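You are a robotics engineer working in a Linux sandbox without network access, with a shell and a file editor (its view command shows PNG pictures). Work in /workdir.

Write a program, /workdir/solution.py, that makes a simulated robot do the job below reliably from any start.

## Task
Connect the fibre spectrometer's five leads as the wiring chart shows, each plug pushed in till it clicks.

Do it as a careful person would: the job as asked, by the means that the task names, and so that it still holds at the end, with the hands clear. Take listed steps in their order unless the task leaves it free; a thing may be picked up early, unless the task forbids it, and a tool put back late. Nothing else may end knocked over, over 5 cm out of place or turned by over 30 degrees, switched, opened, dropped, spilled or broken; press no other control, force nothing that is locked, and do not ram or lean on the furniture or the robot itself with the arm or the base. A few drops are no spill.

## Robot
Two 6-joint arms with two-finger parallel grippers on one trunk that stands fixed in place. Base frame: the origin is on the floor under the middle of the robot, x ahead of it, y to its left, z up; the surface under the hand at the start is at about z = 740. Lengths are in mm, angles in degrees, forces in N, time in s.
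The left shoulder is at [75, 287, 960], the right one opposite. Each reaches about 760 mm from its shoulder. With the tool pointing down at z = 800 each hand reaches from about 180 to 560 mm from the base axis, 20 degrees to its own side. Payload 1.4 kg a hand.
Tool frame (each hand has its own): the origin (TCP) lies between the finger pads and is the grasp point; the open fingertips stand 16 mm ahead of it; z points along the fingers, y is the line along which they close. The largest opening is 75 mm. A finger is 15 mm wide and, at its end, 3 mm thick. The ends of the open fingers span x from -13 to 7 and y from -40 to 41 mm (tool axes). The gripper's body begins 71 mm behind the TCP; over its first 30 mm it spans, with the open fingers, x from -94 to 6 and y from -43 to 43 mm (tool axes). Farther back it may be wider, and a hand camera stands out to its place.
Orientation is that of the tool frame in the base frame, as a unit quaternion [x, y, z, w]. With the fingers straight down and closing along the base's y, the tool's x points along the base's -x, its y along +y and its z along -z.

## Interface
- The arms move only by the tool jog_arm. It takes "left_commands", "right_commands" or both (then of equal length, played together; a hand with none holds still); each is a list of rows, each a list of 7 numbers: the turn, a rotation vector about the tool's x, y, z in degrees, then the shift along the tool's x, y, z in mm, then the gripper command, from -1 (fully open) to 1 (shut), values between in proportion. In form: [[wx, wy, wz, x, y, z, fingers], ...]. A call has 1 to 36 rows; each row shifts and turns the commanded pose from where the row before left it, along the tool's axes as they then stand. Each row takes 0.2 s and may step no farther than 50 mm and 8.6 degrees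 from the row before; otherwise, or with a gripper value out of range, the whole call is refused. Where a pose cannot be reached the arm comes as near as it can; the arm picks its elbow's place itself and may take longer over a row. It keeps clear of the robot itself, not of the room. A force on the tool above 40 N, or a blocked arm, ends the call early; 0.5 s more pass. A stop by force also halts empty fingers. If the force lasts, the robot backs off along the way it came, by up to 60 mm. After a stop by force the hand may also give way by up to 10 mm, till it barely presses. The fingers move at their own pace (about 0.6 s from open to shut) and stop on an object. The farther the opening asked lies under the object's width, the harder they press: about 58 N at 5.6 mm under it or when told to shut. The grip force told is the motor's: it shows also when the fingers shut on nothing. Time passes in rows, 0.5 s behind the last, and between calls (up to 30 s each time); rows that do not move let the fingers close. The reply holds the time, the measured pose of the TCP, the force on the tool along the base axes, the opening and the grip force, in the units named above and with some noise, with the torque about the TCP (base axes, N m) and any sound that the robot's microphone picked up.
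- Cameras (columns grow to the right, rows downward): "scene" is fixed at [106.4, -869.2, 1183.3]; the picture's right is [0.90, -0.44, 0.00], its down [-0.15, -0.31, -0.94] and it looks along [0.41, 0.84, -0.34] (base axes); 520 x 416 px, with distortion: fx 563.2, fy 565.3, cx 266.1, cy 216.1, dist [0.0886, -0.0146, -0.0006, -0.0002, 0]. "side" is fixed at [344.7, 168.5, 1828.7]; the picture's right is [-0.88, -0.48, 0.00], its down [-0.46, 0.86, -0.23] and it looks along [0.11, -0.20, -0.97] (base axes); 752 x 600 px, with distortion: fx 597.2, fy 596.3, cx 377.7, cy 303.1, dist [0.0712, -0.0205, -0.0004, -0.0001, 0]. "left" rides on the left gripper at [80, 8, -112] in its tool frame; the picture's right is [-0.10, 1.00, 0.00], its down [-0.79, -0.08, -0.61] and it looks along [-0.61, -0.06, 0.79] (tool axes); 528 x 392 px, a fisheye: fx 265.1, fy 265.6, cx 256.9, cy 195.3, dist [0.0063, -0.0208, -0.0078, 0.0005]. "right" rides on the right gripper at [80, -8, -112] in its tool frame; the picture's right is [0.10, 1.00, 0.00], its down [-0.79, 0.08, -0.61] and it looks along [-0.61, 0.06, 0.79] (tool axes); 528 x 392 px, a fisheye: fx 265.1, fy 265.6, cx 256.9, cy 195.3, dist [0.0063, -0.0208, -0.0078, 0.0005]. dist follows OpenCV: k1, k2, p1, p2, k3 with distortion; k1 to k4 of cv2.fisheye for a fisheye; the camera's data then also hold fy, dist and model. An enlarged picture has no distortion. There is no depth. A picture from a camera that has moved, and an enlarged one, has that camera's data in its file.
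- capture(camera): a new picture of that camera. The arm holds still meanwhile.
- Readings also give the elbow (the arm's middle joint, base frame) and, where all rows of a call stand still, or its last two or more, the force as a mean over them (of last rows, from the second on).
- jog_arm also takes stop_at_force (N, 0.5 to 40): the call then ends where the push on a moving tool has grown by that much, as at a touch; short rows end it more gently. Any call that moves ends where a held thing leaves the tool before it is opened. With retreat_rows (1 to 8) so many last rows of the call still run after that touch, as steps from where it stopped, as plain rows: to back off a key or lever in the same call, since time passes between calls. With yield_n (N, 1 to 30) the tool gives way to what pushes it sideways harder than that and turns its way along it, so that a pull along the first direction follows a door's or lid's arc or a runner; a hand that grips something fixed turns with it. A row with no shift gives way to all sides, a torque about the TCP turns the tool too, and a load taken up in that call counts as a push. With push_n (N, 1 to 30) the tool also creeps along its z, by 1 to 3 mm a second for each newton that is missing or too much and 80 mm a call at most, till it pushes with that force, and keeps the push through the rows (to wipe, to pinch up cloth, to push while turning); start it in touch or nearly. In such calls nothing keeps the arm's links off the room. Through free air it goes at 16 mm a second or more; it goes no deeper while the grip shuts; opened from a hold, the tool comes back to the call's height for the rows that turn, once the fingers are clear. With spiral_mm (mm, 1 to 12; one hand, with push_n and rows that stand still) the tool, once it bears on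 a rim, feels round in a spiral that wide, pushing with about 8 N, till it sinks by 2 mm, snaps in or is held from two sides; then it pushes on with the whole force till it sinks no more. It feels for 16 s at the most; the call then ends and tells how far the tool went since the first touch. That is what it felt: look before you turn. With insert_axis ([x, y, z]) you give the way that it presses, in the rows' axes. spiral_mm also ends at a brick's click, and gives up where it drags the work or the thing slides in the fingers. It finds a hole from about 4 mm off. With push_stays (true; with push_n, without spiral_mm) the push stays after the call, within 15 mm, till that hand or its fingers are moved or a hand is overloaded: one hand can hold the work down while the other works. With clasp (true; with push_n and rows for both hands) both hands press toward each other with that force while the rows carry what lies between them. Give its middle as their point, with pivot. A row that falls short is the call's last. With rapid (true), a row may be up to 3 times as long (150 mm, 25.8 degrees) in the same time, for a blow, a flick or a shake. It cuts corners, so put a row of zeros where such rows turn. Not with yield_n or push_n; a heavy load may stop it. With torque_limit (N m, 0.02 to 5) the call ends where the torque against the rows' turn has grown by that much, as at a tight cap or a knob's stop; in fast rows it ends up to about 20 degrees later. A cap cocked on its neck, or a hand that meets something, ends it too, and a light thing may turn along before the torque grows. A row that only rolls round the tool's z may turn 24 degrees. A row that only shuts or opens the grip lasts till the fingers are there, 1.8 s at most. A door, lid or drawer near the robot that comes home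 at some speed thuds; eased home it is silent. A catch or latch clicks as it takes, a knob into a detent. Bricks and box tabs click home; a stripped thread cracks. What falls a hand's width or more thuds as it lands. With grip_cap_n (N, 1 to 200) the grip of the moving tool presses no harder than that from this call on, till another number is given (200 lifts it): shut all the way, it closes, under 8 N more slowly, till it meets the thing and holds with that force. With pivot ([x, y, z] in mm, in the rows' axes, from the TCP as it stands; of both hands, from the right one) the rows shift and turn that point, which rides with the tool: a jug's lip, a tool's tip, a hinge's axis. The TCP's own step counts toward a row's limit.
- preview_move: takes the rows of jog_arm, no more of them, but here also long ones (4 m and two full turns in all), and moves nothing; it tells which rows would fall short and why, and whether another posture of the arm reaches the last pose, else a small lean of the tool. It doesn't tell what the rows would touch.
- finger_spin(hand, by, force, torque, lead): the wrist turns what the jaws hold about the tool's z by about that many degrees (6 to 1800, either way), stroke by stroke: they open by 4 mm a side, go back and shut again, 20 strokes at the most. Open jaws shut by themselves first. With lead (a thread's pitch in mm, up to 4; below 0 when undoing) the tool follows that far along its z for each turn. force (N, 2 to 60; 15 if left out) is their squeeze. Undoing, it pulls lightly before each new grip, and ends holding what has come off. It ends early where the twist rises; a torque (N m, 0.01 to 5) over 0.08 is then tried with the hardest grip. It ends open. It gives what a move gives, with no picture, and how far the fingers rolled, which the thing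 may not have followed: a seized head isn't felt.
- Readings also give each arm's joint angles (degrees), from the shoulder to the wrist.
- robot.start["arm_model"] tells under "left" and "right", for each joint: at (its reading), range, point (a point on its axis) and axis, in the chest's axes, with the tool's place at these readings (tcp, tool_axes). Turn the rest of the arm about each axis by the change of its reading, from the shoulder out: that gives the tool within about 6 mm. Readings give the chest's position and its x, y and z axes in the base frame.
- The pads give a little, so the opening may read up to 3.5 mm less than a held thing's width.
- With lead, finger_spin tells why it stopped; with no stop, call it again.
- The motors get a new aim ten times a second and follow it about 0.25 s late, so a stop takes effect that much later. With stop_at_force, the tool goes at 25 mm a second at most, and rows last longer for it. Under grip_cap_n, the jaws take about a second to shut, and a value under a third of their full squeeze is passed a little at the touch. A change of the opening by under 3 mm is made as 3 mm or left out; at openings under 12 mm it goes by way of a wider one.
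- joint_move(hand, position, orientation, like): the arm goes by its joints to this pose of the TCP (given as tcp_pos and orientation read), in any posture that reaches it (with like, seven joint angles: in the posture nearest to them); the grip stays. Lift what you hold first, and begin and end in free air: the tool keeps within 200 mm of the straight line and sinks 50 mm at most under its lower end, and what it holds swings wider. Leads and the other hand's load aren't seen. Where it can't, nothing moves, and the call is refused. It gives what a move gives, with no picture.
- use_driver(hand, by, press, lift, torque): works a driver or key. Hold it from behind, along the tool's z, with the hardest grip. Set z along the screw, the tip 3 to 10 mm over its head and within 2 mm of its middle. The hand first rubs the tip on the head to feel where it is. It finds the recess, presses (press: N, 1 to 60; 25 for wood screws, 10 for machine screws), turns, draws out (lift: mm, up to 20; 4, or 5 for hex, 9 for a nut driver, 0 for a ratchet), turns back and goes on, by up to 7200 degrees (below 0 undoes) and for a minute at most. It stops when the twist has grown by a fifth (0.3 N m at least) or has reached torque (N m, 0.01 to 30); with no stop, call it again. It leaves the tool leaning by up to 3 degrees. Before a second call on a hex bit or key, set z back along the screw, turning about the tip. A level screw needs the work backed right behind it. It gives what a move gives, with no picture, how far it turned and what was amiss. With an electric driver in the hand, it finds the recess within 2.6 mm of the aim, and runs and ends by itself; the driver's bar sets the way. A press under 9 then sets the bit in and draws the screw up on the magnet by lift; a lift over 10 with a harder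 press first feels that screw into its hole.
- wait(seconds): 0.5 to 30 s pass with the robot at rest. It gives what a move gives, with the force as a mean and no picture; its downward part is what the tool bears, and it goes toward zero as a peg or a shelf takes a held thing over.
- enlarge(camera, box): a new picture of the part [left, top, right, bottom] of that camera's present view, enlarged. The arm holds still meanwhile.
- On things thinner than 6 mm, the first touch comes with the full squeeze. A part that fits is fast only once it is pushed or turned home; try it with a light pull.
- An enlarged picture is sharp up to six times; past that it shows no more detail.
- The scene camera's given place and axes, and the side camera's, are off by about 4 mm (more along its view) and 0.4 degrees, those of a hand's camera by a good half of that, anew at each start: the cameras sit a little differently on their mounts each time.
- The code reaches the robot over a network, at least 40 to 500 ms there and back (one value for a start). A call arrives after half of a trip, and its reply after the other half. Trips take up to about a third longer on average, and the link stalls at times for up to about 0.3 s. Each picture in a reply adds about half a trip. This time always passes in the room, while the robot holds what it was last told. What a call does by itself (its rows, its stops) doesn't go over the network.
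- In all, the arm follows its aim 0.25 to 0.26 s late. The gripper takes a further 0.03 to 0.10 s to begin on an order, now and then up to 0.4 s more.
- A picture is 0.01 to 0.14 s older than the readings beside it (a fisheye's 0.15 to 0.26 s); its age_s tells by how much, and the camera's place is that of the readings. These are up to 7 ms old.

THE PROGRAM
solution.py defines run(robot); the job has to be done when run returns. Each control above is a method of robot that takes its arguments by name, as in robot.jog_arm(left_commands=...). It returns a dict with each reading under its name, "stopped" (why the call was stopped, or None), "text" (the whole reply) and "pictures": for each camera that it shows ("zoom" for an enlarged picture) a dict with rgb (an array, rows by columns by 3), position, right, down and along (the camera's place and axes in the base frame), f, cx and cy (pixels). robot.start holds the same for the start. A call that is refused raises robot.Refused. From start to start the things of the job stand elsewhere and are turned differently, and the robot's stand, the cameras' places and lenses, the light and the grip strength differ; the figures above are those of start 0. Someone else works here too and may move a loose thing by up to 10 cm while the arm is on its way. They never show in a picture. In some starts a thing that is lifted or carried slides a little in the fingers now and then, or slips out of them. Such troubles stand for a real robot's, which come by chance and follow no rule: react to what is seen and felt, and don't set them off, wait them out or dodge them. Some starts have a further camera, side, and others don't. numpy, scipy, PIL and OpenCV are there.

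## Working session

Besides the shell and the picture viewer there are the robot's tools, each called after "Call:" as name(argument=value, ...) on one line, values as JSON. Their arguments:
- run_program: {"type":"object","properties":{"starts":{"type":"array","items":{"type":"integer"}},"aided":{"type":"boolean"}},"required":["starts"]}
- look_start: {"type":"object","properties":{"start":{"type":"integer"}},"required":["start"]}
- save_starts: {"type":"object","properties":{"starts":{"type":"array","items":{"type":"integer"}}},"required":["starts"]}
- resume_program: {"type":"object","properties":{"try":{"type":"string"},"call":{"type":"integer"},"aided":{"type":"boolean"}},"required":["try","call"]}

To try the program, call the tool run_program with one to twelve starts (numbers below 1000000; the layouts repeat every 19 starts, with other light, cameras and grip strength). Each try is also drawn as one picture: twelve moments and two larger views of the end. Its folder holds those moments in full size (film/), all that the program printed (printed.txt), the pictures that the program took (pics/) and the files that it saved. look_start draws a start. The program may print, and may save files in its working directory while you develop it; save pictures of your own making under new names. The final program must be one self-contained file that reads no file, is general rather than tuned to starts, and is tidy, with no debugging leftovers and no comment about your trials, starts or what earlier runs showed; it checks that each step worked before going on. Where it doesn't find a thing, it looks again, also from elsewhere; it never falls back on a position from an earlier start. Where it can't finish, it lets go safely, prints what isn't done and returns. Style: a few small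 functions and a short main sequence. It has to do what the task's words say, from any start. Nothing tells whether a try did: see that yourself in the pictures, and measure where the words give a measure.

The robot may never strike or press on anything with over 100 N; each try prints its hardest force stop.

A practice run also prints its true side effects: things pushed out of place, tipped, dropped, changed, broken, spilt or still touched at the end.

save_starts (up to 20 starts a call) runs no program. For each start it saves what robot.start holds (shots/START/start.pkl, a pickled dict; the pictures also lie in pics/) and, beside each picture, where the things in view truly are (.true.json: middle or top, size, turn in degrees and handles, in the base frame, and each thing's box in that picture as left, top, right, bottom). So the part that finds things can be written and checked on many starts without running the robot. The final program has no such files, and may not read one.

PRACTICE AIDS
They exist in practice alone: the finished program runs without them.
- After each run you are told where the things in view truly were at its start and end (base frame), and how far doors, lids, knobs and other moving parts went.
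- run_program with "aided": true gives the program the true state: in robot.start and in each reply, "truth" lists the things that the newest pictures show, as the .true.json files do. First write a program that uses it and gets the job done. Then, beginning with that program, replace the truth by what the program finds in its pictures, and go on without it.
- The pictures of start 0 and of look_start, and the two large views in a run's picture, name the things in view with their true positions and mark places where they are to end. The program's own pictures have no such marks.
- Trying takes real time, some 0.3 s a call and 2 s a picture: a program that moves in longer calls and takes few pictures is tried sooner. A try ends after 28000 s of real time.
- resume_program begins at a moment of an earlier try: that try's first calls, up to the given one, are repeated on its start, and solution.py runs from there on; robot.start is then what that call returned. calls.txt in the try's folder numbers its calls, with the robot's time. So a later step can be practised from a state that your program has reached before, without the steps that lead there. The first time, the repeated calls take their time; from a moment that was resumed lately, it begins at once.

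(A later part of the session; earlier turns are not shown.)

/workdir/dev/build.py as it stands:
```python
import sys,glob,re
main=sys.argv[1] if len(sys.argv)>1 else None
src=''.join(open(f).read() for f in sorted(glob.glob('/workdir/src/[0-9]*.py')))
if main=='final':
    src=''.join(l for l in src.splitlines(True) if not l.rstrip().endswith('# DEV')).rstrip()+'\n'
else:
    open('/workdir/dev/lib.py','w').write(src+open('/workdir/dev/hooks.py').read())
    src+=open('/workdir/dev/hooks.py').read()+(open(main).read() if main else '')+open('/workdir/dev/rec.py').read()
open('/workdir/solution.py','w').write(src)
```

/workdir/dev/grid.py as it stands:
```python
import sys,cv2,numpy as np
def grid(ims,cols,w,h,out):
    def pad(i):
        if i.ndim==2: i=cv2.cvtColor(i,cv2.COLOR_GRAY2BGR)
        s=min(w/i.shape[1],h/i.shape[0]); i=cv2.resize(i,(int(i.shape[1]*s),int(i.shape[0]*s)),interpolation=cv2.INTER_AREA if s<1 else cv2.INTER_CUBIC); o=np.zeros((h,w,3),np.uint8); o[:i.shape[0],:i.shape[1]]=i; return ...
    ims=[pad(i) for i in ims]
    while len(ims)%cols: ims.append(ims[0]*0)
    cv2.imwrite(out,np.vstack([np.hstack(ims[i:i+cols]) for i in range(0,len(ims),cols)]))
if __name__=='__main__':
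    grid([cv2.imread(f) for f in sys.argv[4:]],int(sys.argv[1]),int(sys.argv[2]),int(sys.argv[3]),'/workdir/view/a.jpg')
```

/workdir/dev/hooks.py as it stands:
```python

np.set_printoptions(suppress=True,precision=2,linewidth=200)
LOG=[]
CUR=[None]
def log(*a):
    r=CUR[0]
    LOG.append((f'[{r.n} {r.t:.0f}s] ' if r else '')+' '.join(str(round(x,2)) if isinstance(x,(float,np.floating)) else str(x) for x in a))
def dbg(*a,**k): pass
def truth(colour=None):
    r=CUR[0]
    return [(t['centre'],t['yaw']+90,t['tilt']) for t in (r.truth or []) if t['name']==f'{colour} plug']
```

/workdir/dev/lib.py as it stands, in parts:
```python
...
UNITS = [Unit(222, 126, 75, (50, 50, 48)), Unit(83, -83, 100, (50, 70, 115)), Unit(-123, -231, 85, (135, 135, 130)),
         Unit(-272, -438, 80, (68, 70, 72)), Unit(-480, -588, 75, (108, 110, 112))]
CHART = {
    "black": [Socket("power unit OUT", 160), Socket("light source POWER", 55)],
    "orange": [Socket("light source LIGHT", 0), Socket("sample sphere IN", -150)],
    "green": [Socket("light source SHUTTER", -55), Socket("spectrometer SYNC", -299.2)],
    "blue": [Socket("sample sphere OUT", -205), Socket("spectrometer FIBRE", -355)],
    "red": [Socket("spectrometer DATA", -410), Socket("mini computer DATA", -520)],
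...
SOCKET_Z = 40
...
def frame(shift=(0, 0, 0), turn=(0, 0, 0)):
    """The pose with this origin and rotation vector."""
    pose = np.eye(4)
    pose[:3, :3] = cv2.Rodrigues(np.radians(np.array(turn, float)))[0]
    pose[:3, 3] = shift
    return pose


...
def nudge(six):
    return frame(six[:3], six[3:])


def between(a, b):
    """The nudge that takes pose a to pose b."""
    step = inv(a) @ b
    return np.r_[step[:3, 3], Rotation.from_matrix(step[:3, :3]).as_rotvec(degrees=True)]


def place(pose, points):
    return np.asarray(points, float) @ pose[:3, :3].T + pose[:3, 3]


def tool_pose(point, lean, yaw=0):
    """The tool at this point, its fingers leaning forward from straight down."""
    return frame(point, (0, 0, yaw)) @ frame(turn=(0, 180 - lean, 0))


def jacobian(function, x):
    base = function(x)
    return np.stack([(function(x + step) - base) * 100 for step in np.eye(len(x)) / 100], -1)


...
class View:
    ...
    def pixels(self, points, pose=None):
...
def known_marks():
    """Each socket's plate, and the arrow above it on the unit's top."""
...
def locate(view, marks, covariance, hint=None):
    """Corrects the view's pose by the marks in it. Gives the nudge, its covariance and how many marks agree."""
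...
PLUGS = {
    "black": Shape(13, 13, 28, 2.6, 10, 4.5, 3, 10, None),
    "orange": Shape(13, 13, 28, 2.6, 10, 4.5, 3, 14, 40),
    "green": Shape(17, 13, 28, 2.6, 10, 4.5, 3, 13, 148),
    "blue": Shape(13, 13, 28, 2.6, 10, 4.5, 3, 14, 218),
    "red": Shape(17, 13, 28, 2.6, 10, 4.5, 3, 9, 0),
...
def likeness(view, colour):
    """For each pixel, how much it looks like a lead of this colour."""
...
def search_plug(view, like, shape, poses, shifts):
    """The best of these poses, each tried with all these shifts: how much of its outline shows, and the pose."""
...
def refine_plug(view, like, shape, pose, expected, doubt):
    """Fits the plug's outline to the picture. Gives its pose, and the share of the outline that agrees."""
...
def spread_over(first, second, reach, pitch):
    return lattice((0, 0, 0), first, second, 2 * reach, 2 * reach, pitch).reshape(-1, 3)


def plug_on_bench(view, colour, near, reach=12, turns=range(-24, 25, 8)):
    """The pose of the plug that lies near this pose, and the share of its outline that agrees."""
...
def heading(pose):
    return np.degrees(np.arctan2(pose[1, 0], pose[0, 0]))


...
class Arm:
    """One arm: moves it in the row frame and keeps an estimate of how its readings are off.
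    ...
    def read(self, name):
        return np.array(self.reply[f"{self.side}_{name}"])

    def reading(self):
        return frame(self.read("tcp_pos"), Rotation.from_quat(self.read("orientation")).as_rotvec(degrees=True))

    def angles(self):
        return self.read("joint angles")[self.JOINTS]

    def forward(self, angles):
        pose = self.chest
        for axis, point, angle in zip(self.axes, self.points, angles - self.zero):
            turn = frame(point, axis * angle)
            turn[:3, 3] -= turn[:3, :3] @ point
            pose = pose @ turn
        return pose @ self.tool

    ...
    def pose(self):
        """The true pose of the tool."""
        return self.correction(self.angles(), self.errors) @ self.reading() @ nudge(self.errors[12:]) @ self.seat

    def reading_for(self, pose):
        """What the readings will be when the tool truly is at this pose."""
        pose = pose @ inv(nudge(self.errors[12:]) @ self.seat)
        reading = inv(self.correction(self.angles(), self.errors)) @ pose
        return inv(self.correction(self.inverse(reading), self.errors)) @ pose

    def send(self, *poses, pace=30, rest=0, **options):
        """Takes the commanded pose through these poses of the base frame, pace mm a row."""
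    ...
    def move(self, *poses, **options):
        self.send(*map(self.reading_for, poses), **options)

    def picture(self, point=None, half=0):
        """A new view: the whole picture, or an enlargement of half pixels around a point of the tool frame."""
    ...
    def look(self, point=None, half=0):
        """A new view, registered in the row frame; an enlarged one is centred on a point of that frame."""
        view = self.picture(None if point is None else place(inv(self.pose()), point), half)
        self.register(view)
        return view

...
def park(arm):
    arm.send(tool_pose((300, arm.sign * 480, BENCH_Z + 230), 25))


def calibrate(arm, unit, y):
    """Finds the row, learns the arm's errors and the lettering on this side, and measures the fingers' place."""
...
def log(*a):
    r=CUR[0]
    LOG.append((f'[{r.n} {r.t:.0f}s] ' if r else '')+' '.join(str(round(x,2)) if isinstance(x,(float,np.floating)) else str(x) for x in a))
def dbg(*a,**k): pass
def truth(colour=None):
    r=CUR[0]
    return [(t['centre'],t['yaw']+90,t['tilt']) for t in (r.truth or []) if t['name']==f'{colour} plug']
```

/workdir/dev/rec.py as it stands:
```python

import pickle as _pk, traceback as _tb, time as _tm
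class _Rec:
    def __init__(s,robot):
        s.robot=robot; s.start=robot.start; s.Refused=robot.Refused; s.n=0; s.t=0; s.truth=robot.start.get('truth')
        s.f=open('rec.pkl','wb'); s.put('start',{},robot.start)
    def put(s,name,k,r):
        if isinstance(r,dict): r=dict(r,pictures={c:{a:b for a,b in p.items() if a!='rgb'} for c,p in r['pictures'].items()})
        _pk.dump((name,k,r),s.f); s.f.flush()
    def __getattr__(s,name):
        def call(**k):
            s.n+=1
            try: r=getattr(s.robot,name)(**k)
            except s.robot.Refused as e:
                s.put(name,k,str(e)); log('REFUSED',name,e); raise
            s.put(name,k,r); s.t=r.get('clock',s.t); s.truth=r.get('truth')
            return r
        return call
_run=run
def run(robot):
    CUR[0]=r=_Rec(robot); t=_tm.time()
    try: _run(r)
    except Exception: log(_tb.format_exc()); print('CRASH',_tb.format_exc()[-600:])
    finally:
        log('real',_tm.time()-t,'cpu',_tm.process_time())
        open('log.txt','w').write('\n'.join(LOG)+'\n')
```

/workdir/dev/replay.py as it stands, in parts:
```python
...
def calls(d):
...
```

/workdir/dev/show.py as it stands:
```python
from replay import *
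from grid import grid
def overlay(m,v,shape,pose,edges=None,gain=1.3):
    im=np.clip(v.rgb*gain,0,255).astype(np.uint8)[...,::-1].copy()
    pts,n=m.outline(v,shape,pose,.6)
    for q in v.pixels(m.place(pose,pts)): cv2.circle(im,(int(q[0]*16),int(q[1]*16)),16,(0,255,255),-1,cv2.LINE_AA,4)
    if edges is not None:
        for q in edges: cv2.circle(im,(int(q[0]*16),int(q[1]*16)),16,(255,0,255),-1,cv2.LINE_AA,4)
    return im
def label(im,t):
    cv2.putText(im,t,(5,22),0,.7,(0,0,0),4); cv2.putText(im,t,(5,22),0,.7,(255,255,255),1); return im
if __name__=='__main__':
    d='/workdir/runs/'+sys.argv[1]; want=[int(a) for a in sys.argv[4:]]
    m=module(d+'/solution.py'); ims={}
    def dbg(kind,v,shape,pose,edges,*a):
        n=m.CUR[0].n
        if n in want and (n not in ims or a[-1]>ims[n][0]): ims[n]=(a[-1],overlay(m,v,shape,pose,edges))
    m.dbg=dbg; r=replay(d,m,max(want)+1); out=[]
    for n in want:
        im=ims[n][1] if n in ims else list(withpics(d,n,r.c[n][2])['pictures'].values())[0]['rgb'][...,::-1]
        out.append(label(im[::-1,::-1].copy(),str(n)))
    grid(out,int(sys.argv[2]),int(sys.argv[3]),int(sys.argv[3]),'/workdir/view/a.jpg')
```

View /workdir/view/a.jpg

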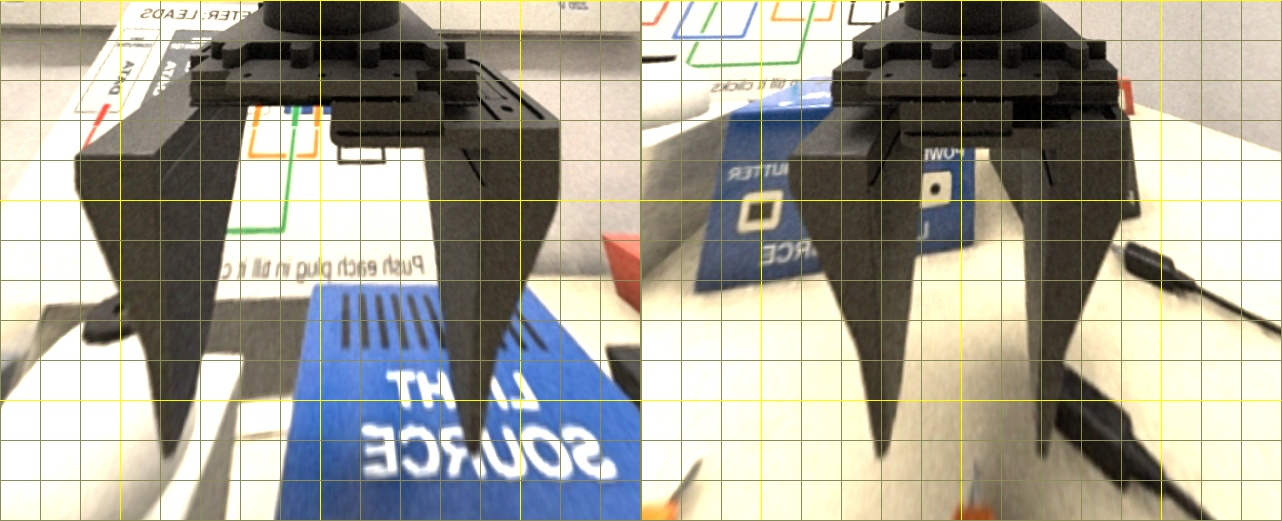

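```bash
cd /workdir && cat > dev/x_ins.py <<'E'
GRIP=tool_pose((-22,0,11),40)
STIFF=np.array([4.5,4.5,4.5,.3,.3,.3])*1000
def trim(a,pose,**k):
    a.send(a.reading_for(pose)@inv(a.reading())@a.command,**k)
def inhand(a,c,exp,reach=6):
    v=a.picture(place(exp,(-16,0,0)),42); sh=PLUGS[c]
    lg=np.log(cv2.GaussianBlur(v.rgb,(0,0),1)+6); bench=np.median(lg[:200],(0,1))
    like=(np.minimum(abs(lg-bench).max(-1),.7)+.5*np.clip(likeness(v,c),0,.6)).astype(np.float32)
    sc,p=search_plug(v,like,sh,[exp@frame((-14,0,0),(0,t,0))@frame((14,0,0)) for t in range(-16,17,4)],spread_over(exp[:3,1],exp[:3,2],reach,.7))
    p,share=refine_plug(v,like,sh,p,exp,(2,1.5,2,1,5,1.5))
    log('inhand',sc,share,between(inv(GRIP),p))
    return p
def give(a,point,force):
    q=a.angles(); here=inv(a.forward(q))
    slope=jacobian(lambda t:place(here@a.forward(t),point),q)*57.3
    return here@a.forward(q+slope.T@force/STIFF)
def run(robot):
    marks=known_marks()
    L,R=Arm(robot,'left',marks),Arm(robot,'right',marks)
    T=[t for t in robot.start['truth'] if 'plug' in t['name']]
    park(R)
    for a,unit,cols in ((L,UNITS[1],(('orange',0),('green',0),('black',0))),(R,UNITS[3],(('blue',1),('red',0),('red',1)))):
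      calibrate(a,unit,180 if a is L else float(inv(L.base)[1,3]-355))
      B=a.base@nudge(a.errors[6:12])
      for c,i in cols:
        t=sorted([t for t in T if c in t['name']],key=lambda t:-t['centre'][1])[i]
        near=frame((*place(B,t['centre'])[:2],6.5),(0,0,t['yaw']+90))@frame((13,0,0))
        a.fingers=0.2
        a.move(tool_pose(place(near,(-28,0,55)),15,heading(near)),rest=2)
        v=a.look(); z=a.look(place(near,(-15,0,0)),45)
        near,share=plug_on_bench(z,c,near,20)
        flat=frame((*near[:2,3],6.5),(0,0,heading(near)))
        a.move(frame((0,0,22))@flat@GRIP,rest=1); v=a.look(); z=a.look(place(near,(-15,0,0)),45)
        near,share=plug_on_bench(z,c,near,8)
        log(c,v.agreeing,v.step,between(np.eye(4),near),share)
        flat=frame(near[:3,3],(0,0,heading(near)))
        trim(a,frame((0,0,8))@flat@GRIP); trim(a,flat@GRIP)
        exp=inv(a.pose())@flat
        log('exp',between(inv(GRIP),exp))
        a.fingers=1.; a.send(rest=3); log('gap',a.read('finger_gap'))
        e=between(inv(GRIP),exp); exp=inv(GRIP)@nudge(e*[1,0,1,0,1,0])
        S=frame((0,CHART[c][i].y,SOCKET_Z))
        a.move(frame((0,0,40))@flat@GRIP,tool_pose((-115,S[1,3],70),5),rest=1)
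        held=inhand(a,c,exp); nose=PLUGS[c].nose
        at=lambda back:S@frame((-back,0,0))@inv(held)
        a.move(at(nose+45),at(nose+22),rest=1); v=a.look(); z=a.look(S[:3,3],75)
        for back in (nose+14,nose+8,nose+3,nose-4,0):
            goal=at(back); miss=(goal[:3,3]-a.pose()[:3,3])
            trim(a,goal) if back>nose-5 else a.send(frame((nose-4,0,0))@a.command)
            log(back,between(S,a.pose()@held),a.read('ft_force'),a.reply.get('heard'))
        rest=a.command; axis=held[:3,0]; q=a.angles()
        for f in range(3,31,3):
            a.send(rest@give(a,held[:3,3],f*axis),pace=6,rest=2)
            log('F',f,between(S,a.pose()@held),a.read('ft_force'),a.reply['stopped'],a.reply.get('heard'))
            if a.reply['stopped'] or a.reply.get('heard') or norm(between(S,a.pose()@held)[1:3])>5: break
        if not a.reply['stopped']: a.send(rest@give(a,held[:3,3],f/2*axis),rest,pace=10,rest=2)
        log('rest',between(S,a.pose()@held),a.read('ft_force'),a.reply['stopped'],a.reply.get('heard'))
        v=a.look(); log(v.step,between(S,a.pose()@held),truth(c))
        a.fingers=0.2; a.send(rest=3)
        a.move(frame((-15,0,40))@a.pose(),frame((-40,0,80))@a.pose(),rest=2); a.look(S[:3,3],50)
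      park(a)
E
python3 dev/build.py dev/x_ins.py
```

```text
(no output)
```

Call:
run_program(starts=[8], aided=true)

```text
start 8: the program ran to its end; ended at 253 s after 232 calls; force stops 0; side effects: none; picture: runs/009_start8/film.png
truly, at the start (base frame, mm): power lead middle [332.0, 455.0, 743.0]; black plug middle [455.0, 423.0, 746.0], turned -127.0 degrees; black plug middle [397.0, 346.0, 746.0], turned -127.0 degrees; fibre lead middle [266.0, 220.0, 743.0]; orange plug middle [372.0, 295.0, 746.0], turned -77.0 degrees; orange plug middle [394.0, 202.0, 746.0], turned -77.0 degrees; shutter lead middle [324.0, 48.0, 743.0]; green plug middle [439.0, 105.0, 746.0], turned -86.0 degrees; green plug middle [446.0, 9.0, 746.0], turned -86.0 degrees; fibre lead middle [318.0, -106.0, 743.0]; blue plug middle [435.0, -53.0, 746.0], turned -87.0 degrees; blue plug middle [440.0, -149.0, 746.0], turned -87.0 degrees; data lead middle [280.0, -310.0, 743.0]; red plug middle [381.0, -234.0, 746.0], turned -76.0 degrees; red plug middle [405.0, -327.0, 746.0], turned -76.0 degrees
truly, at the end (base frame, mm): power lead middle [326.0, 407.0, 743.0]; black plug middle [472.0, 390.0, 746.0], turned -107.0 degrees; black plug middle [396.0, 344.0, 746.0], turned -99.0 degrees; fibre lead middle [327.0, 223.0, 748.0]; orange plug middle [482.0, 235.0, 776.0], turned -89.0 degrees; orange plug middle [395.0, 201.0, 746.0], turned -71.0 degrees; shutter lead middle [355.0, 108.0, 750.0]; green plug middle [491.0, 180.0, 780.0], turned -90.0 degrees; green plug middle [447.0, 10.0, 746.0], turned -97.0 degrees; fibre lead middle [346.0, -98.0, 751.0]; blue plug middle [436.0, -53.0, 746.0], turned -90.0 degrees; blue plug middle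 [489.0, -120.0, 780.0], turned -91.0 degrees; data lead middle [375.0, -224.0, 758.0]; red plug middle [490.0, -175.0, 780.0], turned -91.0 degrees; red plug middle [489.0, -285.0, 780.0], turned -91.0 degrees
```

```bash
cd /workdir && cat runs/009_start8/log.txt | cut -c1-250
```

```text
[25 28s] tip 0.91 0.05 -2.21
[25 28s] tip 0.97 0.6 -1.83
[31 33s] orange 27 [0.61 0.18 0.06 0.11 0.11 0.  ] [-121.35   63.62    6.97    0.1    -0.27   13.29] 0.92
[33 35s] exp [ 0.46  0.36  0.65 -0.15 -0.01 -0.05]
[34 36s] gap 12.0
[36 39s] inhand 0.69 0.59 [-0.37 -0.53 -5.15 -0.47 13.57 -0.94]
[40 43s] 28 [-26.55  -0.85   0.54  -0.08   0.     0.03] [-0.4 -0.4  0.9] None
[41 44s] 22 [-21.41   0.13  -0.02  -0.09  -0.1    0.04] [-0.8  0.6  0.1] None
[42 44s] 17 [-17.96  -0.53   0.52  -0.09  -0.11   0.05] [-1.3 -0.4 -0.1] None
[43 45s] 10 [-12.23   0.05  -2.87   0.6    0.91  -0.19] [-2.9  0.1  1.3] None
[44 46s] 0 [-9.21  0.21 -7.74  0.8   2.66 -0.41] [-12.1   1.    8.4] None
[45 47s] F 3 [-8.16  0.44 -7.49  1.01  2.49 -0.3 ] [-14.9   0.4   9. ] None None
[46 49s] rest [-9.08  0.54 -7.94  0.85  2.64 -0.5 ] [-11.1   0.2   9.3] None None
[47 49s] [-0.96 -0.03 -0.69  0.05 -0.    0.15] [-9.84 -0.33 -8.18  1.    2.69 -0.5 ] [([482.0, 235.0, 775.0], 1.0, 101), ([395.0, 201.0, 746.0], 19.0, 90)]
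[56 57s] green 29 [-0.37 -0.65 -0.13  0.19  0.08  0.08] [ -51.47 -129.35    5.82    0.55   -0.9     4.42] 0.91
[58 59s] exp [ 0.05 -1.8  -0.2  -0.3  -0.04  0.01]
[59 60s] gap 16.0
[61 62s] inhand 0.77 0.8 [-0.18 -0.25  0.15 -0.06 -0.56 -0.2 ]
[65 66s] 27 [-26.63  -0.25  -0.04   0.02  -0.1    0.03] [-1.6  0.5  0.7] None
[66 66s] 21 [-21.41   0.27  -0.12  -0.    -0.09   0.04] [-2.   0.8  0.4] None
[67 67s] 16 [-15.68   0.44  -0.35   0.12   0.27   0.11] [-2.3  1.   1.1] None
[68 68s] 9 [-10.03   0.11  -0.54   0.01   0.03  -0.29] [-1.9  0.1  0.3] None
[69 69s] 0 [-4.5   0.65 -0.49  0.03  0.76 -0.25] [-6.8  1.   7.2] None
[70 70s] F 3 [-3.1   0.27  0.15  0.35  0.9  -0.12] [-6.7  1.8  4.5] None None
[71 72s] F 6 [-1.8   0.85  0.68  0.32  0.53 -0.37] [-9.6  0.1  5.1] None None
[72 74s] F 9 [-0.97  0.5   1.53  0.12  0.38 -0.2 ] [-8.5  0.2  3.2] None None
[73 75s] F 12 [ 0.29  0.74  1.99  0.33  0.17 -0.12] [-12.8   2.    0.9] None None
[74 77s] F 15 [ 1.35  0.88  3.14  0.19  0.18 -0.04] [-10.2   0.4  -4.9] None None
[75 78s] F 18 [ 1.97  0.63  3.47  0.18  0.02 -0.05] [-13.9   2.6  -3.8] None None
[76 80s] F 21 [ 4.28  0.83  4.17 -0.21 -0.54 -0.07] [-14.1   1.2  -6.3] None None
[77 81s] F 24 [ 6.06  0.65  4.96 -0.04 -0.8  -0.25] [-11.    1.   -9.8] None snap
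[78 84s] rest [-0.19 -1.99  0.24 -0.18 -0.17 -0.4 ] [ 1.5 -0.1 -0.5] None None
[79 84s] [ 1.61 -0.45  0.57 -0.02  0.04  0.02] [ 0.42 -0.28 -0.17 -0.15 -0.19 -0.37] [([491.0, 180.0, 780.0], 0.0, 89), ([447.0, 10.0, 746.0], -7.0, 90)]
[88 93s] black 14 [-0.79 -0.02  0.62  0.15  0.05  0.04] [-36.34 177.67   5.85  -0.76  -0.78 -37.18] 0.99
[90 94s] exp [-0.7   0.07 -1.18  0.01  0.14  0.17]
[91 96s] gap 12.0
[93 99s] inhand 0.6 0 [-0.14  2.74  2.39 -0.39  7.75 -1.29]
[97 103s] 24 [-23.32   0.46   0.56  -0.11   0.06   0.23] [-2.1  0.9  0.4] None
[98 103s] 18 [-18.13   1.21  -0.14  -0.12  -0.05   0.21] [-0.4 -0.7  0.8] None
[99 104s] 13 [-12.63  -0.9   -0.63  -0.12  -0.04  -0.3 ] [-1.9 -0.8  1.5] None
[100 105s] 6 [-7.88 -0.03 -0.56 -0.09  0.31  0.21] [-2.1  0.   1.1] None
[101 106s] 0 [-7.34 -0.86 -5.4  -0.3   1.69  0.26] [-3.5 -0.3  0.1] None
[102 107s] F 3 [-6.69 -1.01 -4.99 -0.1   1.95  0.09] [-5.9  0.   0.3] None None
[103 108s] rest [-7.39 -0.44 -5.71 -0.09  2.06  0.34] [-2.2 -1.  -0.6] None None
[104 108s] [ 0.28 -0.11 -0.77  0.1  -0.03 -0.17] [-8.2  -0.22 -6.01 -0.26  2.17  0.33] [([481.0, 391.0, 770.0], 2.0, 96), ([396.0, 344.0, 746.0], -9.0, 90)]
[132 140s] tip 0.95 1.83 1.77
[132 140s] tip 0.77 3.19 1.33
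[134 142s] tip 0.96 1.85 1.75
[134 142s] tip 0.89 3.2 1.22
[140 147s] blue 38 [-0.43  0.46  0.15  0.09 -0.16 -0.04] [ -52.06 -382.98    6.37   -0.4    -0.14    2.47] 0.97
[142 149s] exp [-0.64 -0.75  0.56 -0.09  0.31  0.1 ]
[143 151s] gap 12.0
[145 153s] inhand 0.73 0.75 [-0.64  1.11 -0.21 -0.84 -0.58  1.67]
[149 157s] 28 [-27.51   0.66   0.06   0.04  -0.12   0.06] [-2.1 -2.3  0.3] None
[150 158s] 22 [-22.81  -0.76   0.15  -0.11   0.06   0.24] [-1.7  0.3  0.3] None
[151 158s] 17 [-16.94   0.54   0.76  -0.02  -0.19   0.03] [-1.6 -0.4  0.4] None
[152 159s] 10 [-11.21   0.04  -0.89   0.09   0.21   0.17] [-3.5 -0.6  1.2] None
[153 160s] 0 [-9.82 -0.51 -1.64 -0.34  2.34  0.5 ] [-10.8  -1.   12.7] None
[154 161s] F 3 [-9.16 -0.77 -1.27 -0.44  2.7   0.46] [-14.6  -1.2  12.1] None None
[155 162s] F 6 [-8.57 -0.83 -0.71 -0.44  2.09  0.47] [-16.3   0.1  13.3] None None
[156 164s] F 9 [-7.72 -0.89  0.06 -0.32  2.2   0.51] [-15.8  -1.5   8.2] None None
[157 165s] F 12 [-7.   -1.44  0.58 -0.29  2.09  0.4 ] [-18.7  -0.5   8.6] None None
[158 167s] F 15 [ 0.1  -0.46  2.49  0.42  0.61  0.14] [-12.7  -0.9   0.7] None None
[159 168s] F 18 [ 1.56 -0.77  3.05  0.31  0.36  0.11] [-16.8   1.4   1.3] None None
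[160 170s] F 21 [ 2.5  -0.99  3.62  0.42  0.25  0.14] [-16.    0.6   0.2] None None
[161 171s] F 24 [ 3.11 -1.1   4.35  0.21  0.36  0.07] [-18.5   0.6  -3.2] None None
[162 172s] F 27 [ 4.41 -1.51  4.79  0.36  0.16 -0.  ] [-19.9   2.   -1.2] None None
[163 176s] rest [-2.21  0.54 -0.49  0.18  0.59  0.44] [-3.5  0.2  6.4] None None
[164 176s] [ 1.    0.72 -0.48  0.01 -0.03 -0.05] [-2.56  1.46  0.25  0.12  0.6   0.42] [([436.0, -53.0, 746.0], 0.0, 90), ([489.0, -120.0, 781.0], -1.0, 88)]
[173 183s] red 25 [ 1.01  0.51  0.16  0.01  0.03 -0.28] [-109.18 -464.98    6.56   -0.25    0.02   14.57] 0.93
[175 185s] exp [-0.54 -0.33 -0.49 -0.3  -0.33 -0.01]
[176 187s] gap 16.0
[178 189s] inhand 0.79 0.8 [-0.06  0.79 -1.07 -0.18 -0.92  1.23]
[182 193s] 23 [-22.    -0.2   -0.47   0.16  -0.09   0.17] [-1.5 -0.3 -1.3] None
[183 193s] 17 [-17.31   0.32  -0.12  -0.16   0.02   0.07] [-0.9 -0.7 -0.4] None
[184 194s] 12 [-12.52  -0.93  -0.77  -0.12   0.05   0.07] [-1.   0.5 -0.2] None
[185 195s] 5 [-6.64 -0.39 -0.54 -0.21  0.57  0.03] [-2.4 -0.3 -0.6] None
[186 196s] 0 [-4.6   0.13 -1.07 -0.38  1.3   0.22] [-9.7 -1.2  8.4] None
[187 197s] F 3 [-3.72  0.13 -0.03 -0.23  1.05  0.14] [-5.8  1.2  3. ] None None
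[188 199s] F 6 [-2.02  0.33  0.74 -0.19  1.05  0.03] [-8.4 -1.5  2. ] None None
[189 200s] F 9 [-1.13 -0.08  1.04  0.08  0.8  -0.  ] [-10.5   0.7   2.3] None None
[190 202s] F 12 [ 0.37 -0.1   2.07  0.11  0.44 -0.11] [-12.3  -0.4  -0.6] None None
[191 204s] F 15 [ 1.55 -0.47  2.39 -0.07  0.34 -0.29] [-11.1   0.4   2.2] None None
[192 205s] F 18 [ 2.28 -0.34  3.36  0.05  0.45 -0.26] [-11.6   0.9  -4.4] None None
[193 207s] F 21 [ 5.86 -0.15  4.24  0.35 -0.42 -0.4 ] [-10.3  -0.4  -9. ] None snap
[194 210s] rest [ 0.5   1.31 -0.01  0.29  0.34  0.07] [ 1.5  0.6 -1.9] None None
[195 210s] [-0.81 -0.41 -0.25 -0.1   0.13 -0.03] [ 0.27  0.84 -0.07  0.3   0.25  0.22] [([490.0, -175.0, 780.0], -1.0, 89), ([406.0, -325.0, 746.0], -9.0, 90)]
[204 218s] red 22 [ 0.02  0.58 -0.33  0.08 -0.05  0.12] [ -81.98 -562.27    6.41   -0.56   -0.34   -9.03] 0.92
[206 220s] exp [-1.32  0.33  0.03 -0.07  0.13  0.06]
[207 221s] gap 16.0
[209 224s] inhand 0.78 0.8 [-0.6   0.87 -0.22 -0.06 -0.47  1.36]
[213 227s] 23 [-22.87   0.14   0.74  -0.09  -0.05  -0.06] [-1.2  0.4 -0.3] None
[214 228s] 17 [-16.59   0.18  -0.09   0.14   0.2    0.01] [-1.7  0.7  1.1] None
[215 228s] 12 [-11.74  -0.27   0.3    0.04   0.1   -0.03] [-1.7  0.   1.2] None
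[216 229s] 5 [-6.13  1.26 -0.4  -0.    0.2   0.07] [-1.8  0.6  4.7] None
[217 230s] 0 [-4.13  0.77 -0.92  0.04  0.56 -0.04] [-11.2  -0.3  10.3] None
[218 232s] F 3 [-2.59  0.4  -0.53  0.05  0.71 -0.04] [-8.2  1.3  9.9] None None
[219 233s] F 6 [-1.57  0.64  0.68  0.02  0.34  0.07] [-8.5 -0.5  5.2] None None
[220 235s] F 9 [-0.81  1.34  1.38 -0.11  0.44  0.03] [-10.2  -0.2   2.6] None None
[221 236s] F 12 [ 0.28  0.45  1.61 -0.06  0.08 -0.08] [-11.1   1.    2.6] None None
[222 238s] F 15 [ 1.59  0.85  2.3  -0.29  0.08 -0.15] [-13.8   0.3   2.7] None None
[223 240s] F 18 [ 2.67  0.58  3.31 -0.13 -0.18 -0.23] [-11.7   0.4  -2.9] None None
[224 241s] F 21 [ 3.59  0.34  4.   -0.02 -0.43 -0.2 ] [-14.2   0.8  -1.5] None None
[225 243s] F 24 [ 5.01  0.26  4.71  0.18 -0.54 -0.02] [-12.7   0.6  -8.5] None None
[226 244s] F 27 [ 7.24  0.63  5.85  0.06 -1.05 -0.07] [-12.1   0.4 -12.6] None snap
[227 248s] rest [ 0.92  1.23 -0.27  0.13 -0.18  0.08] [ 0.5 -0.3  0.7] None None
[228 248s] [ 0.01  0.35 -0.42  0.13 -0.1   0.04] [ 0.5   0.96 -0.16  0.15 -0.06 -0.04] [([490.0, -175.0, 780.0], -1.0, 90), ([489.0, -285.0, 780.0], -1.0, 89)]
[232 253s] real 385.35 cpu 11.47
```

```bash
cd /workdir/dev && python3 show.py 009_start8 4 350 36 61 93 145 178 209 148 167; python3 - <<'E'
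from replay import *
for i,(n,k,r) in enumerate(calls('/workdir/runs/009_start8')):
    if 150<i<165 or 215<i<229 or 67<i<79: print(i,[(t['centre'],t['yaw'],t['tilt']) for t in r['truth'] if 'plug' in t['name'] and t['centre'][2]>760 and abs(t['centre'][1]-(180 if i<100 else -120 if i<200 else -285))<9],r.get(('left' if i<100 else 'right')+'_mean force'))
E
```

```text
68 [([481.0, 180.0, 780.0], -90.0, 89)] None
69 [([486.0, 180.0, 781.0], -90.0, 88)] None
70 [([487.0, 180.0, 781.0], -90.0, 88)] [-7.46, 1.38, 5.76]
71 [([487.0, 180.0, 781.0], -90.0, 88)] [-9.51, 0.46, 5.21]
72 [([487.0, 180.0, 781.0], -90.0, 88)] [-8.49, 0.76, 3.46]
73 [([488.0, 180.0, 781.0], -90.0, 88)] [-12.5, 1.87, 1.89]
74 [([488.0, 180.0, 781.0], -90.0, 88)] [-11.01, 1.36, -4.92]
75 [([488.0, 180.0, 781.0], -90.0, 88)] [-14.21, 1.87, -4.29]
76 [([490.0, 180.0, 781.0], -90.0, 89)] [-14.39, 1.61, -5.65]
77 [([491.0, 180.0, 781.0], -90.0, 89)] [-9.82, 1.34, -10.63]
78 [([491.0, 180.0, 780.0], -90.0, 89)] [0.95, -0.13, 0.24]
151 [([474.0, -120.0, 781.0], -91.0, 89)] None
152 [([480.0, -121.0, 780.0], -91.0, 89)] None
153 [([480.0, -120.0, 781.0], -91.0, 87)] None
154 [([480.0, -120.0, 781.0], -91.0, 86)] [-14.41, -0.73, 12.64]
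155 [([480.0, -120.0, 781.0], -91.0, 87)] [-15.0, -0.77, 12.62]
156 [([480.0, -120.0, 781.0], -91.0, 86)] [-16.05, -0.47, 9.88]
157 [([480.0, -120.0, 781.0], -91.0, 86)] [-18.15, -0.42, 8.8]
158 [([487.0, -120.0, 781.0], -91.0, 87)] [-13.87, -1.16, -0.16]
159 [([488.0, -120.0, 781.0], -91.0, 87)] [-15.82, 0.45, 0.45]
160 [([488.0, -120.0, 781.0], -91.0, 87)] [-16.81, 0.99, 0.29]
161 [([488.0, -120.0, 781.0], -91.0, 87)] [-19.3, 0.01, -2.15]
162 [([489.0, -120.0, 781.0], -91.0, 87)] [-20.03, 1.47, -1.36]
163 [([489.0, -120.0, 781.0], -91.0, 88)] [-3.23, 0.0, 6.56]
164 [([489.0, -120.0, 781.0], -91.0, 88)] None
216 [([482.0, -285.0, 780.0], -92.0, 89)] None
217 [([484.0, -285.0, 780.0], -91.0, 89)] None
218 [([485.0, -285.0, 780.0], -91.0, 89)] [-8.95, 0.46, 8.33]
219 [([485.0, -285.0, 780.0], -91.0, 89)] [-8.3, 0.2, 5.64]
220 [([485.0, -285.0, 781.0], -92.0, 88)] [-10.66, -0.17, 1.99]
221 [([486.0, -285.0, 781.0], -92.0, 89)] [-11.02, 0.19, 1.09]
222 [([486.0, -285.0, 781.0], -92.0, 88)] [-13.67, -0.26, 1.92]
223 [([487.0, -285.0, 781.0], -92.0, 89)] [-12.37, 0.17, -3.41]
224 [([487.0, -285.0, 781.0], -92.0, 89)] [-15.16, 0.37, -4.62]
225 [([487.0, -285.0, 781.0], -91.0, 89)] [-12.93, 0.13, -8.02]
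226 [([489.0, -285.0, 781.0], -91.0, 89)] [-12.27, 0.18, -14.08]
227 [([489.0, -285.0, 780.0], -91.0, 89)] [1.19, 0.24, 0.14]
228 [([489.0, -285.0, 780.0], -91.0, 89)] None
```

View /workdir/view/a.jpg

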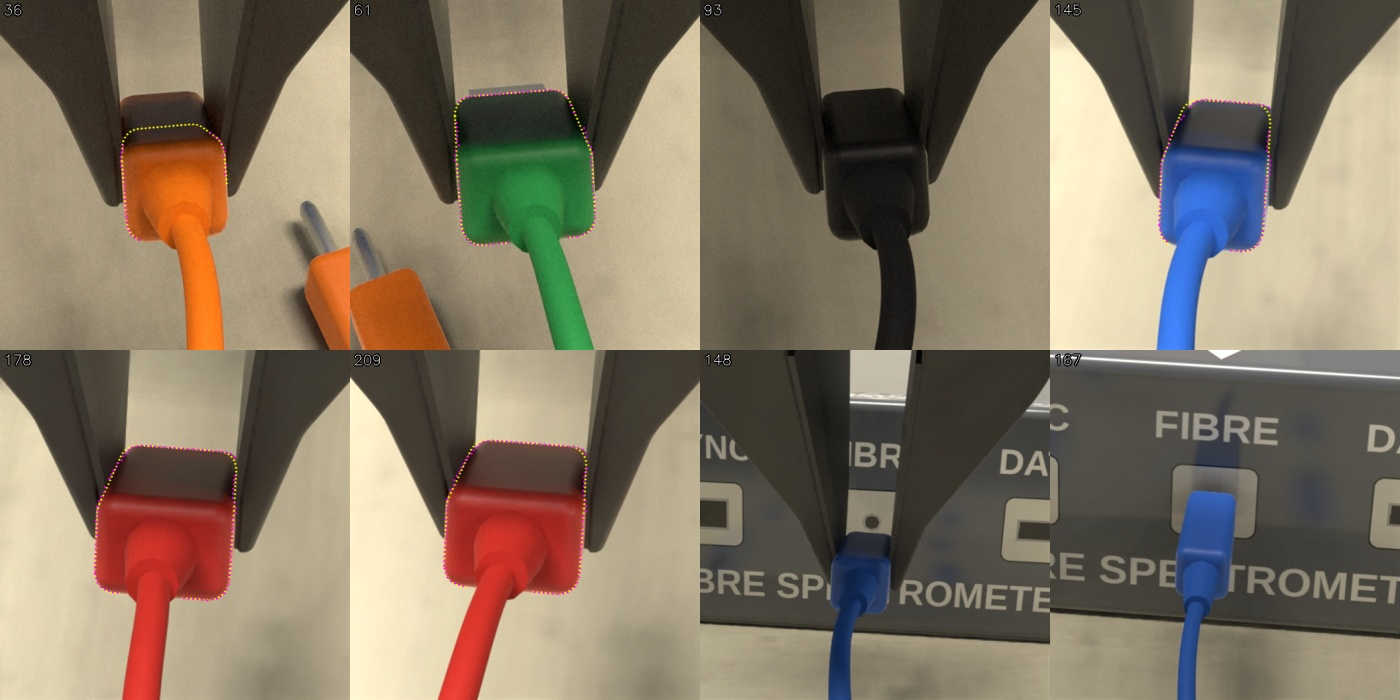

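```bash
cd /workdir && python3 - <<'E'
p='dev/x_ins.py'; s=open(p).read()
a=s.index("    lg=np.log"); b=s.index("    sc,p=search_plug")
s=s[:a]+'''    low,high=v.pixels(place(exp,[(-28,0,-3),(-28,0,5)]))[:,1]
    rear=np.clip((high-np.arange(len(v.rgb)))/(high-low),0,1)[:,None]
    like=(1.5*rear*np.clip(likeness(v,c),0,.8)-np.log(cv2.GaussianBlur(v.rgb,(0,0),1)+6).mean(-1)).astype(np.float32)
'''+s[b:]
s=s.replace("(2,1.5,2,1,5,1.5)","(2,1.5,2,.15,5,.1)")
a=s.index("        for back in (nose+14"); b=s.index("        log('rest'")
s=s[:a]+'''        for back in (nose+14,nose+8,nose+3,nose-4):
            trim(a,at(back))
        rest=a.command; turn=held[:3,:3]; extra=np.zeros(3); true=between(S,a.pose()@held); x0=true[0]
        for f in range(2,31,3):
            want=np.array([f,0,0])+extra; base=rest@frame(turn[:,0]*(min(true[0]+2,0)-x0))
            a.send(base@give(a,held[:3,3],turn@want),pace=10,rest=2); r=a.reply
            if r['stopped']: log(r['stopped']); break
            felt=a.read('mean force'); extra+=.5*(felt+[f,0,0])*[0,1,1]
            v=a.picture(); v.pose=a.pose()@v.pose; cov=np.diag([4,4,4,1,1,1.])**2
            st,_,n=locate(v,marks,cov); T_=v.pose@inv(a.mount)@a.seat; true=between(S,T_@held); dbg('load',a,T_,held)
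            log('F',f,between(S,a.pose()@held)[[0,1,2,4]],true,n,felt,r.get('heard'))
            if r.get('heard') or norm(true[1:3])>5: break
        if not a.reply['stopped']: a.send(base@give(a,held[:3,3],turn@want/2),base,pace=10,rest=2)
'''+s[b:]
s=s.replace("STIFF=np.array([4.5,4.5,4.5,.3,.3,.3])","STIFF=np.array([3.5,3.5,3.5,.3,.3,.3])").replace(",('red',1)))","))")
open(p,'w').write(s)
E
python3 dev/build.py dev/x_ins.py
```

```text
(no output)
```

Call:
run_program(starts=[27], aided=true)

```text
start 27: the program ran to its end; ended at 285 s after 224 calls; force stops 0; side effects: none; picture: runs/010_start27/film.png
truly, at the start (base frame, mm): power lead middle [332.0, 455.0, 743.0]; black plug middle [455.0, 423.0, 746.0], turned -127.0 degrees; black plug middle [397.0, 346.0, 746.0], turned -127.0 degrees; fibre lead middle [266.0, 220.0, 743.0]; orange plug middle [372.0, 295.0, 746.0], turned -77.0 degrees; orange plug middle [394.0, 202.0, 746.0], turned -77.0 degrees; shutter lead middle [324.0, 48.0, 743.0]; green plug middle [439.0, 105.0, 746.0], turned -86.0 degrees; green plug middle [446.0, 9.0, 746.0], turned -86.0 degrees; fibre lead middle [318.0, -106.0, 743.0]; blue plug middle [435.0, -53.0, 746.0], turned -87.0 degrees; blue plug middle [440.0, -149.0, 746.0], turned -87.0 degrees; data lead middle [280.0, -310.0, 743.0]; red plug middle [381.0, -234.0, 746.0], turned -76.0 degrees; red plug middle [405.0, -327.0, 746.0], turned -76.0 degrees
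truly, at the end (base frame, mm): power lead middle [336.0, 401.0, 750.0]; black plug middle [491.0, 395.0, 780.0], turned -90.0 degrees; black plug middle [396.0, 344.0, 746.0], turned -98.0 degrees; fibre lead middle [323.0, 223.0, 743.0]; orange plug middle [477.0, 231.0, 746.0], turned -96.0 degrees; orange plug middle [395.0, 201.0, 746.0], turned -71.0 degrees; shutter lead middle [355.0, 107.0, 750.0]; green plug middle [492.0, 180.0, 779.0], turned -90.0 degrees; green plug middle [447.0, 10.0, 746.0], turned -97.0 degrees; fibre lead middle [339.0, -98.0, 743.0]; blue plug middle [436.0, -53.0, 746.0], turned -90.0 degrees; blue plug middle [478.0, -116.0, 746.0], turned -83.0 degrees; data lead middle [339.0, -226.0, 750.0]; red plug middle [490.0, -175.0, 780.0], turned -90.0 degrees; red plug middle [406.0, -325.0, 746.0], turned -99.0 degrees
```

```bash
cd /workdir && cat runs/010_start27/log.txt | cut -c1-250
```

```text
[25 35s] tip 0.96 -1.38 -1.86
[25 35s] tip 0.97 -0.27 -1.86
[31 42s] orange 28 [ 0.72  0.56  0.1   0.12  0.11 -0.08] [-121.61   63.56    6.95   -0.15   -0.15   13.23] 0.89
[33 45s] exp [-0.22 -0.14 -0.41 -0.11  0.07  0.04]
[34 46s] gap 12.0
[36 49s] inhand 0.76 0.08 [-4.58  3.85  3.1  -0.01 10.49 -0.  ]
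[45 59s] F 2 [-17.59   0.79  -7.73   2.51] [-18.88   0.39  -8.65   0.26   2.88  -0.58] 40 [-8.75  0.71  2.63] None
[46 61s] rest [-17.98   0.63  -8.97   0.25   2.89  -0.51] [-6.5  1.5  0.8] None None
[47 61s] [ 0.28 -0.42 -0.75  0.17 -0.23  0.  ] [-18.83   0.42  -9.81   0.25   3.08  -0.73] [([479.0, 231.0, 766.0], 0.0, 97), ([395.0, 201.0, 746.0], 19.0, 90)]
[56 72s] green 32 [ 0.95 -0.53  0.33  0.14  0.13  0.08] [ -52.92 -129.52    6.35   -0.26    0.18    3.91] 0.96
[58 75s] exp [ 0.09  0.97 -0.02 -0.35  0.05  0.06]
[59 77s] gap 16.2
[61 79s] inhand 0.78 0.56 [-6.13 -0.28  1.21  0.11  1.95 -0.15]
[70 89s] F 2 [-9.95  0.51  0.3   0.77] [-10.74  -0.3    0.7    0.35   0.83  -0.23] 36 [-10.3    0.57  10.73] None
[72 92s] F 5 [-7.9   0.43  2.68  0.78] [-10.22  -0.27   0.89   0.13   1.26  -0.29] 35 [-8.09  1.05 -0.39] None
[74 94s] F 8 [-6.37  0.58  3.29  0.77] [-9.56 -0.25  0.97  0.22  1.46 -0.44] 35 [-11.46   1.83  -1.98] None
[76 96s] F 11 [-5.48  1.53  3.55  0.87] [-8.92 -0.25  1.01  0.31  1.61 -0.41] 35 [-11.37  -0.56  -2.36] None
[78 98s] F 14 [-2.21  1.29  4.18  0.42] [-6.22 -0.25  1.02  0.    1.3  -0.35] 35 [-12.56   0.37  -4.51] snap
[79 102s] rest [-5.81  0.59  0.12  0.25  0.63 -0.24] [-7.6  0.9 10.5] None None
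[80 102s] [-0.57  0.73 -0.09  0.   -0.09  0.02] [-5.83 -0.26  0.79  0.26  0.64 -0.33] [([492.0, 180.0, 779.0], 0.0, 92), ([447.0, 10.0, 746.0], -7.0, 90)]
[89 112s] black 14 [-0.78  0.06  0.47  0.05  0.12 -0.05] [-36.37 177.65   5.91  -0.66  -0.78 -37.14] 0.98
[91 115s] exp [-1.03 -0.1  -1.4  -0.03  0.23  0.  ]
[92 117s] gap 12.0
[94 120s] inhand 0.8 0.46 [-5.84 -0.57  0.69  0.19  1.46 -0.28]
[103 130s] F 2 [-6.8  -1.01  0.39  0.88] [-7.57 -0.5   0.81 -0.33  1.   -0.  ] 27 [-9.76 -1.06  8.88] None
[105 132s] F 5 [-4.84 -1.11  2.16  0.99] [-7.3  -0.51  0.99 -0.47  1.52  0.02] 27 [-8.7   0.09  1.78] None
[107 134s] F 8 [-3.04 -1.66  3.41  0.87] [-6.32 -0.54  1.04 -0.18  1.62  0.11] 25 [-8.68  0.98 -3.51] None
[109 136s] F 11 [ 0.17 -1.32  3.5   0.35] [-3.41 -0.49  0.93 -0.02  1.16  0.07] 25 [-9.82  0.65 -3.16] snap
[110 140s] rest [-3.35  0.17  0.03 -0.27  0.51 -0.1 ] [-3.4 -0.6  6.5] None None
[111 140s] [-0.54  0.72 -0.19 -0.   -0.02  0.11] [-3.44 -0.45  0.75 -0.17  0.51 -0.15] [([491.0, 395.0, 780.0], 0.0, 91), ([396.0, 344.0, 746.0], -8.0, 90)]
[139 180s] tip 0.94 2.88 1.7
[139 180s] tip 0.75 3.28 1.79
[141 182s] tip 0.96 2.9 1.7
[141 182s] tip 0.9 3.27 1.69
[147 189s] blue 38 [ 0.31 -0.18 -0.06  0.1  -0.36  0.  ] [ -52.36 -383.1     6.39   -0.59   -0.64    2.32] 0.96
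[149 192s] exp [-0.04 -0.47  0.93 -0.    0.16 -0.16]
[150 194s] gap 12.0
[152 196s] inhand 0.72 0.08 [ 0.32 -4.26  4.51  0.02  2.39  0.01]
[161 206s] F 2 [-10.69  -0.63  -1.33   0.87] [-12.14   0.45  -1.34  -0.41   1.04   0.1 ] 43 [-5.18 -0.13  1.35] None
[163 208s] F 5 [-10.15  -0.66   0.13   1.02] [-12.11   0.44  -1.06  -0.46   1.42   0.15] 43 [-4.81 -0.64 -2.44] None
[165 211s] F 8 [-9.7  -1.38  0.4   1.13] [-12.08   0.38  -0.78  -0.53   1.58   0.26] 43 [-8.32  0.12  0.45] None
[167 213s] F 11 [-8.68 -1.16  1.47  0.98] [-12.1    0.37  -0.79  -0.4    1.58   0.28] 44 [-8.29  1.18 -3.02] None
[169 215s] F 14 [-8.32 -1.19  1.54  1.13] [-12.09   0.37  -0.71  -0.43   1.72   0.27] 44 [-11.86  -0.79  -2.2 ] None
[171 217s] F 17 [-7.89 -2.03  1.54  1.14] [-12.08   0.36  -0.7   -0.35   1.76   0.29] 44 [-16.1   -0.72   1.73] None
[173 220s] F 20 [-6.86 -2.39  2.43  1.14] [-12.06   0.33  -0.63  -0.28   2.01   0.33] 43 [-16.93  -0.57  -2.16] None
[175 222s] F 23 [-6.25 -2.75  2.52  1.15] [-12.04   0.33  -0.58  -0.32   2.16   0.38] 42 [-20.67   0.19   0.65] None
[177 224s] F 26 [-5.48 -3.    3.59  0.9 ] [-12.02   0.24  -0.62  -0.05   2.07   0.62] 42 [-17.88   2.52  -0.79] None
[179 226s] F 29 [-4.98 -2.37  4.31  1.17] [-11.99   0.22  -0.39  -0.04   2.43   0.66] 42 [-19.79  -0.07  -3.18] None
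[180 231s] rest [-11.86  -0.27  -3.06  -0.49   1.1    0.27] [-0.4 -0.7  2. ] None None
[181 231s] [ 0.15  0.36 -0.26  0.07 -0.12 -0.03] [-12.08  -0.47  -2.82  -0.55   1.16   0.15] [([436.0, -53.0, 746.0], 0.0, 90), ([479.0, -117.0, 773.0], 0.0, 91)]
[190 241s] red 25 [ 1.05  0.15  0.3  -0.04  0.02 -0.18] [-108.95 -464.73    6.7     0.29   -0.35   14.32] 0.97
[192 244s] exp [ 1.05  0.2   0.82 -0.48 -0.12  0.05]
[193 246s] gap 16.0
[195 248s] inhand 0.75 0.75 [ 1.    0.35  0.02 -0.06 -0.56  0.29]
[204 258s] F 2 [-4.16 -0.54 -0.11  0.67] [-5.43  0.18 -0.12 -0.06  0.69  0.17] 37 [-5.85 -0.42  3.2 ] None
[206 260s] F 5 [-2.7  -0.74  1.39  0.53] [-5.05  0.18 -0.03  0.01  0.82  0.3 ] 38 [-7.94  0.2   0.02] None
[208 263s] F 8 [-1.8  -1.06  2.11  0.8 ] [-4.97  0.23  0.06  0.46  1.24  0.38] 39 [-7.01  0.7  -3.4 ] None
[210 265s] F 11 [-1.05 -0.68  2.14  0.7 ] [-4.13  0.3   0.04  0.31  1.16  0.5 ] 39 [-9.58 -0.8  -0.91] None
[212 267s] F 14 [ 0.9  -1.32  2.88  0.55] [-3.4   0.29  0.08  0.32  1.22  0.44] 38 [-12.25   0.13  -3.06] None
[214 269s] F 17 [ 2.25 -1.55  2.8   0.34] [-2.53  0.28  0.04  0.31  1.07  0.49] 38 [-13.23   0.95   0.25] None
[216 271s] F 20 [ 4.2  -0.92  3.9   0.2 ] [-1.19  0.27  0.03  0.29  1.08  0.63] 37 [-16.27  -0.82  -3.66] None
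[218 273s] F 23 [ 6.61 -1.46  4.02  0.1 ] [ 1.07  0.27 -0.04  0.4   0.96  0.59] 37 [-15.33  -0.06  -5.59] snap
[219 277s] rest [ 1.84 -0.12  0.03  0.16  0.34  0.26] [-0.9 -0.3 -1.6] None None
[220 277s] [-0.17 -0.36 -0.62 -0.05  0.21  0.02] [ 1.15  0.25 -0.06  0.23  0.31  0.46] [([490.0, -175.0, 780.0], 0.0, 89), ([406.0, -325.0, 746.0], -9.0, 90)]
[224 285s] real 468.08 cpu 17.16
```

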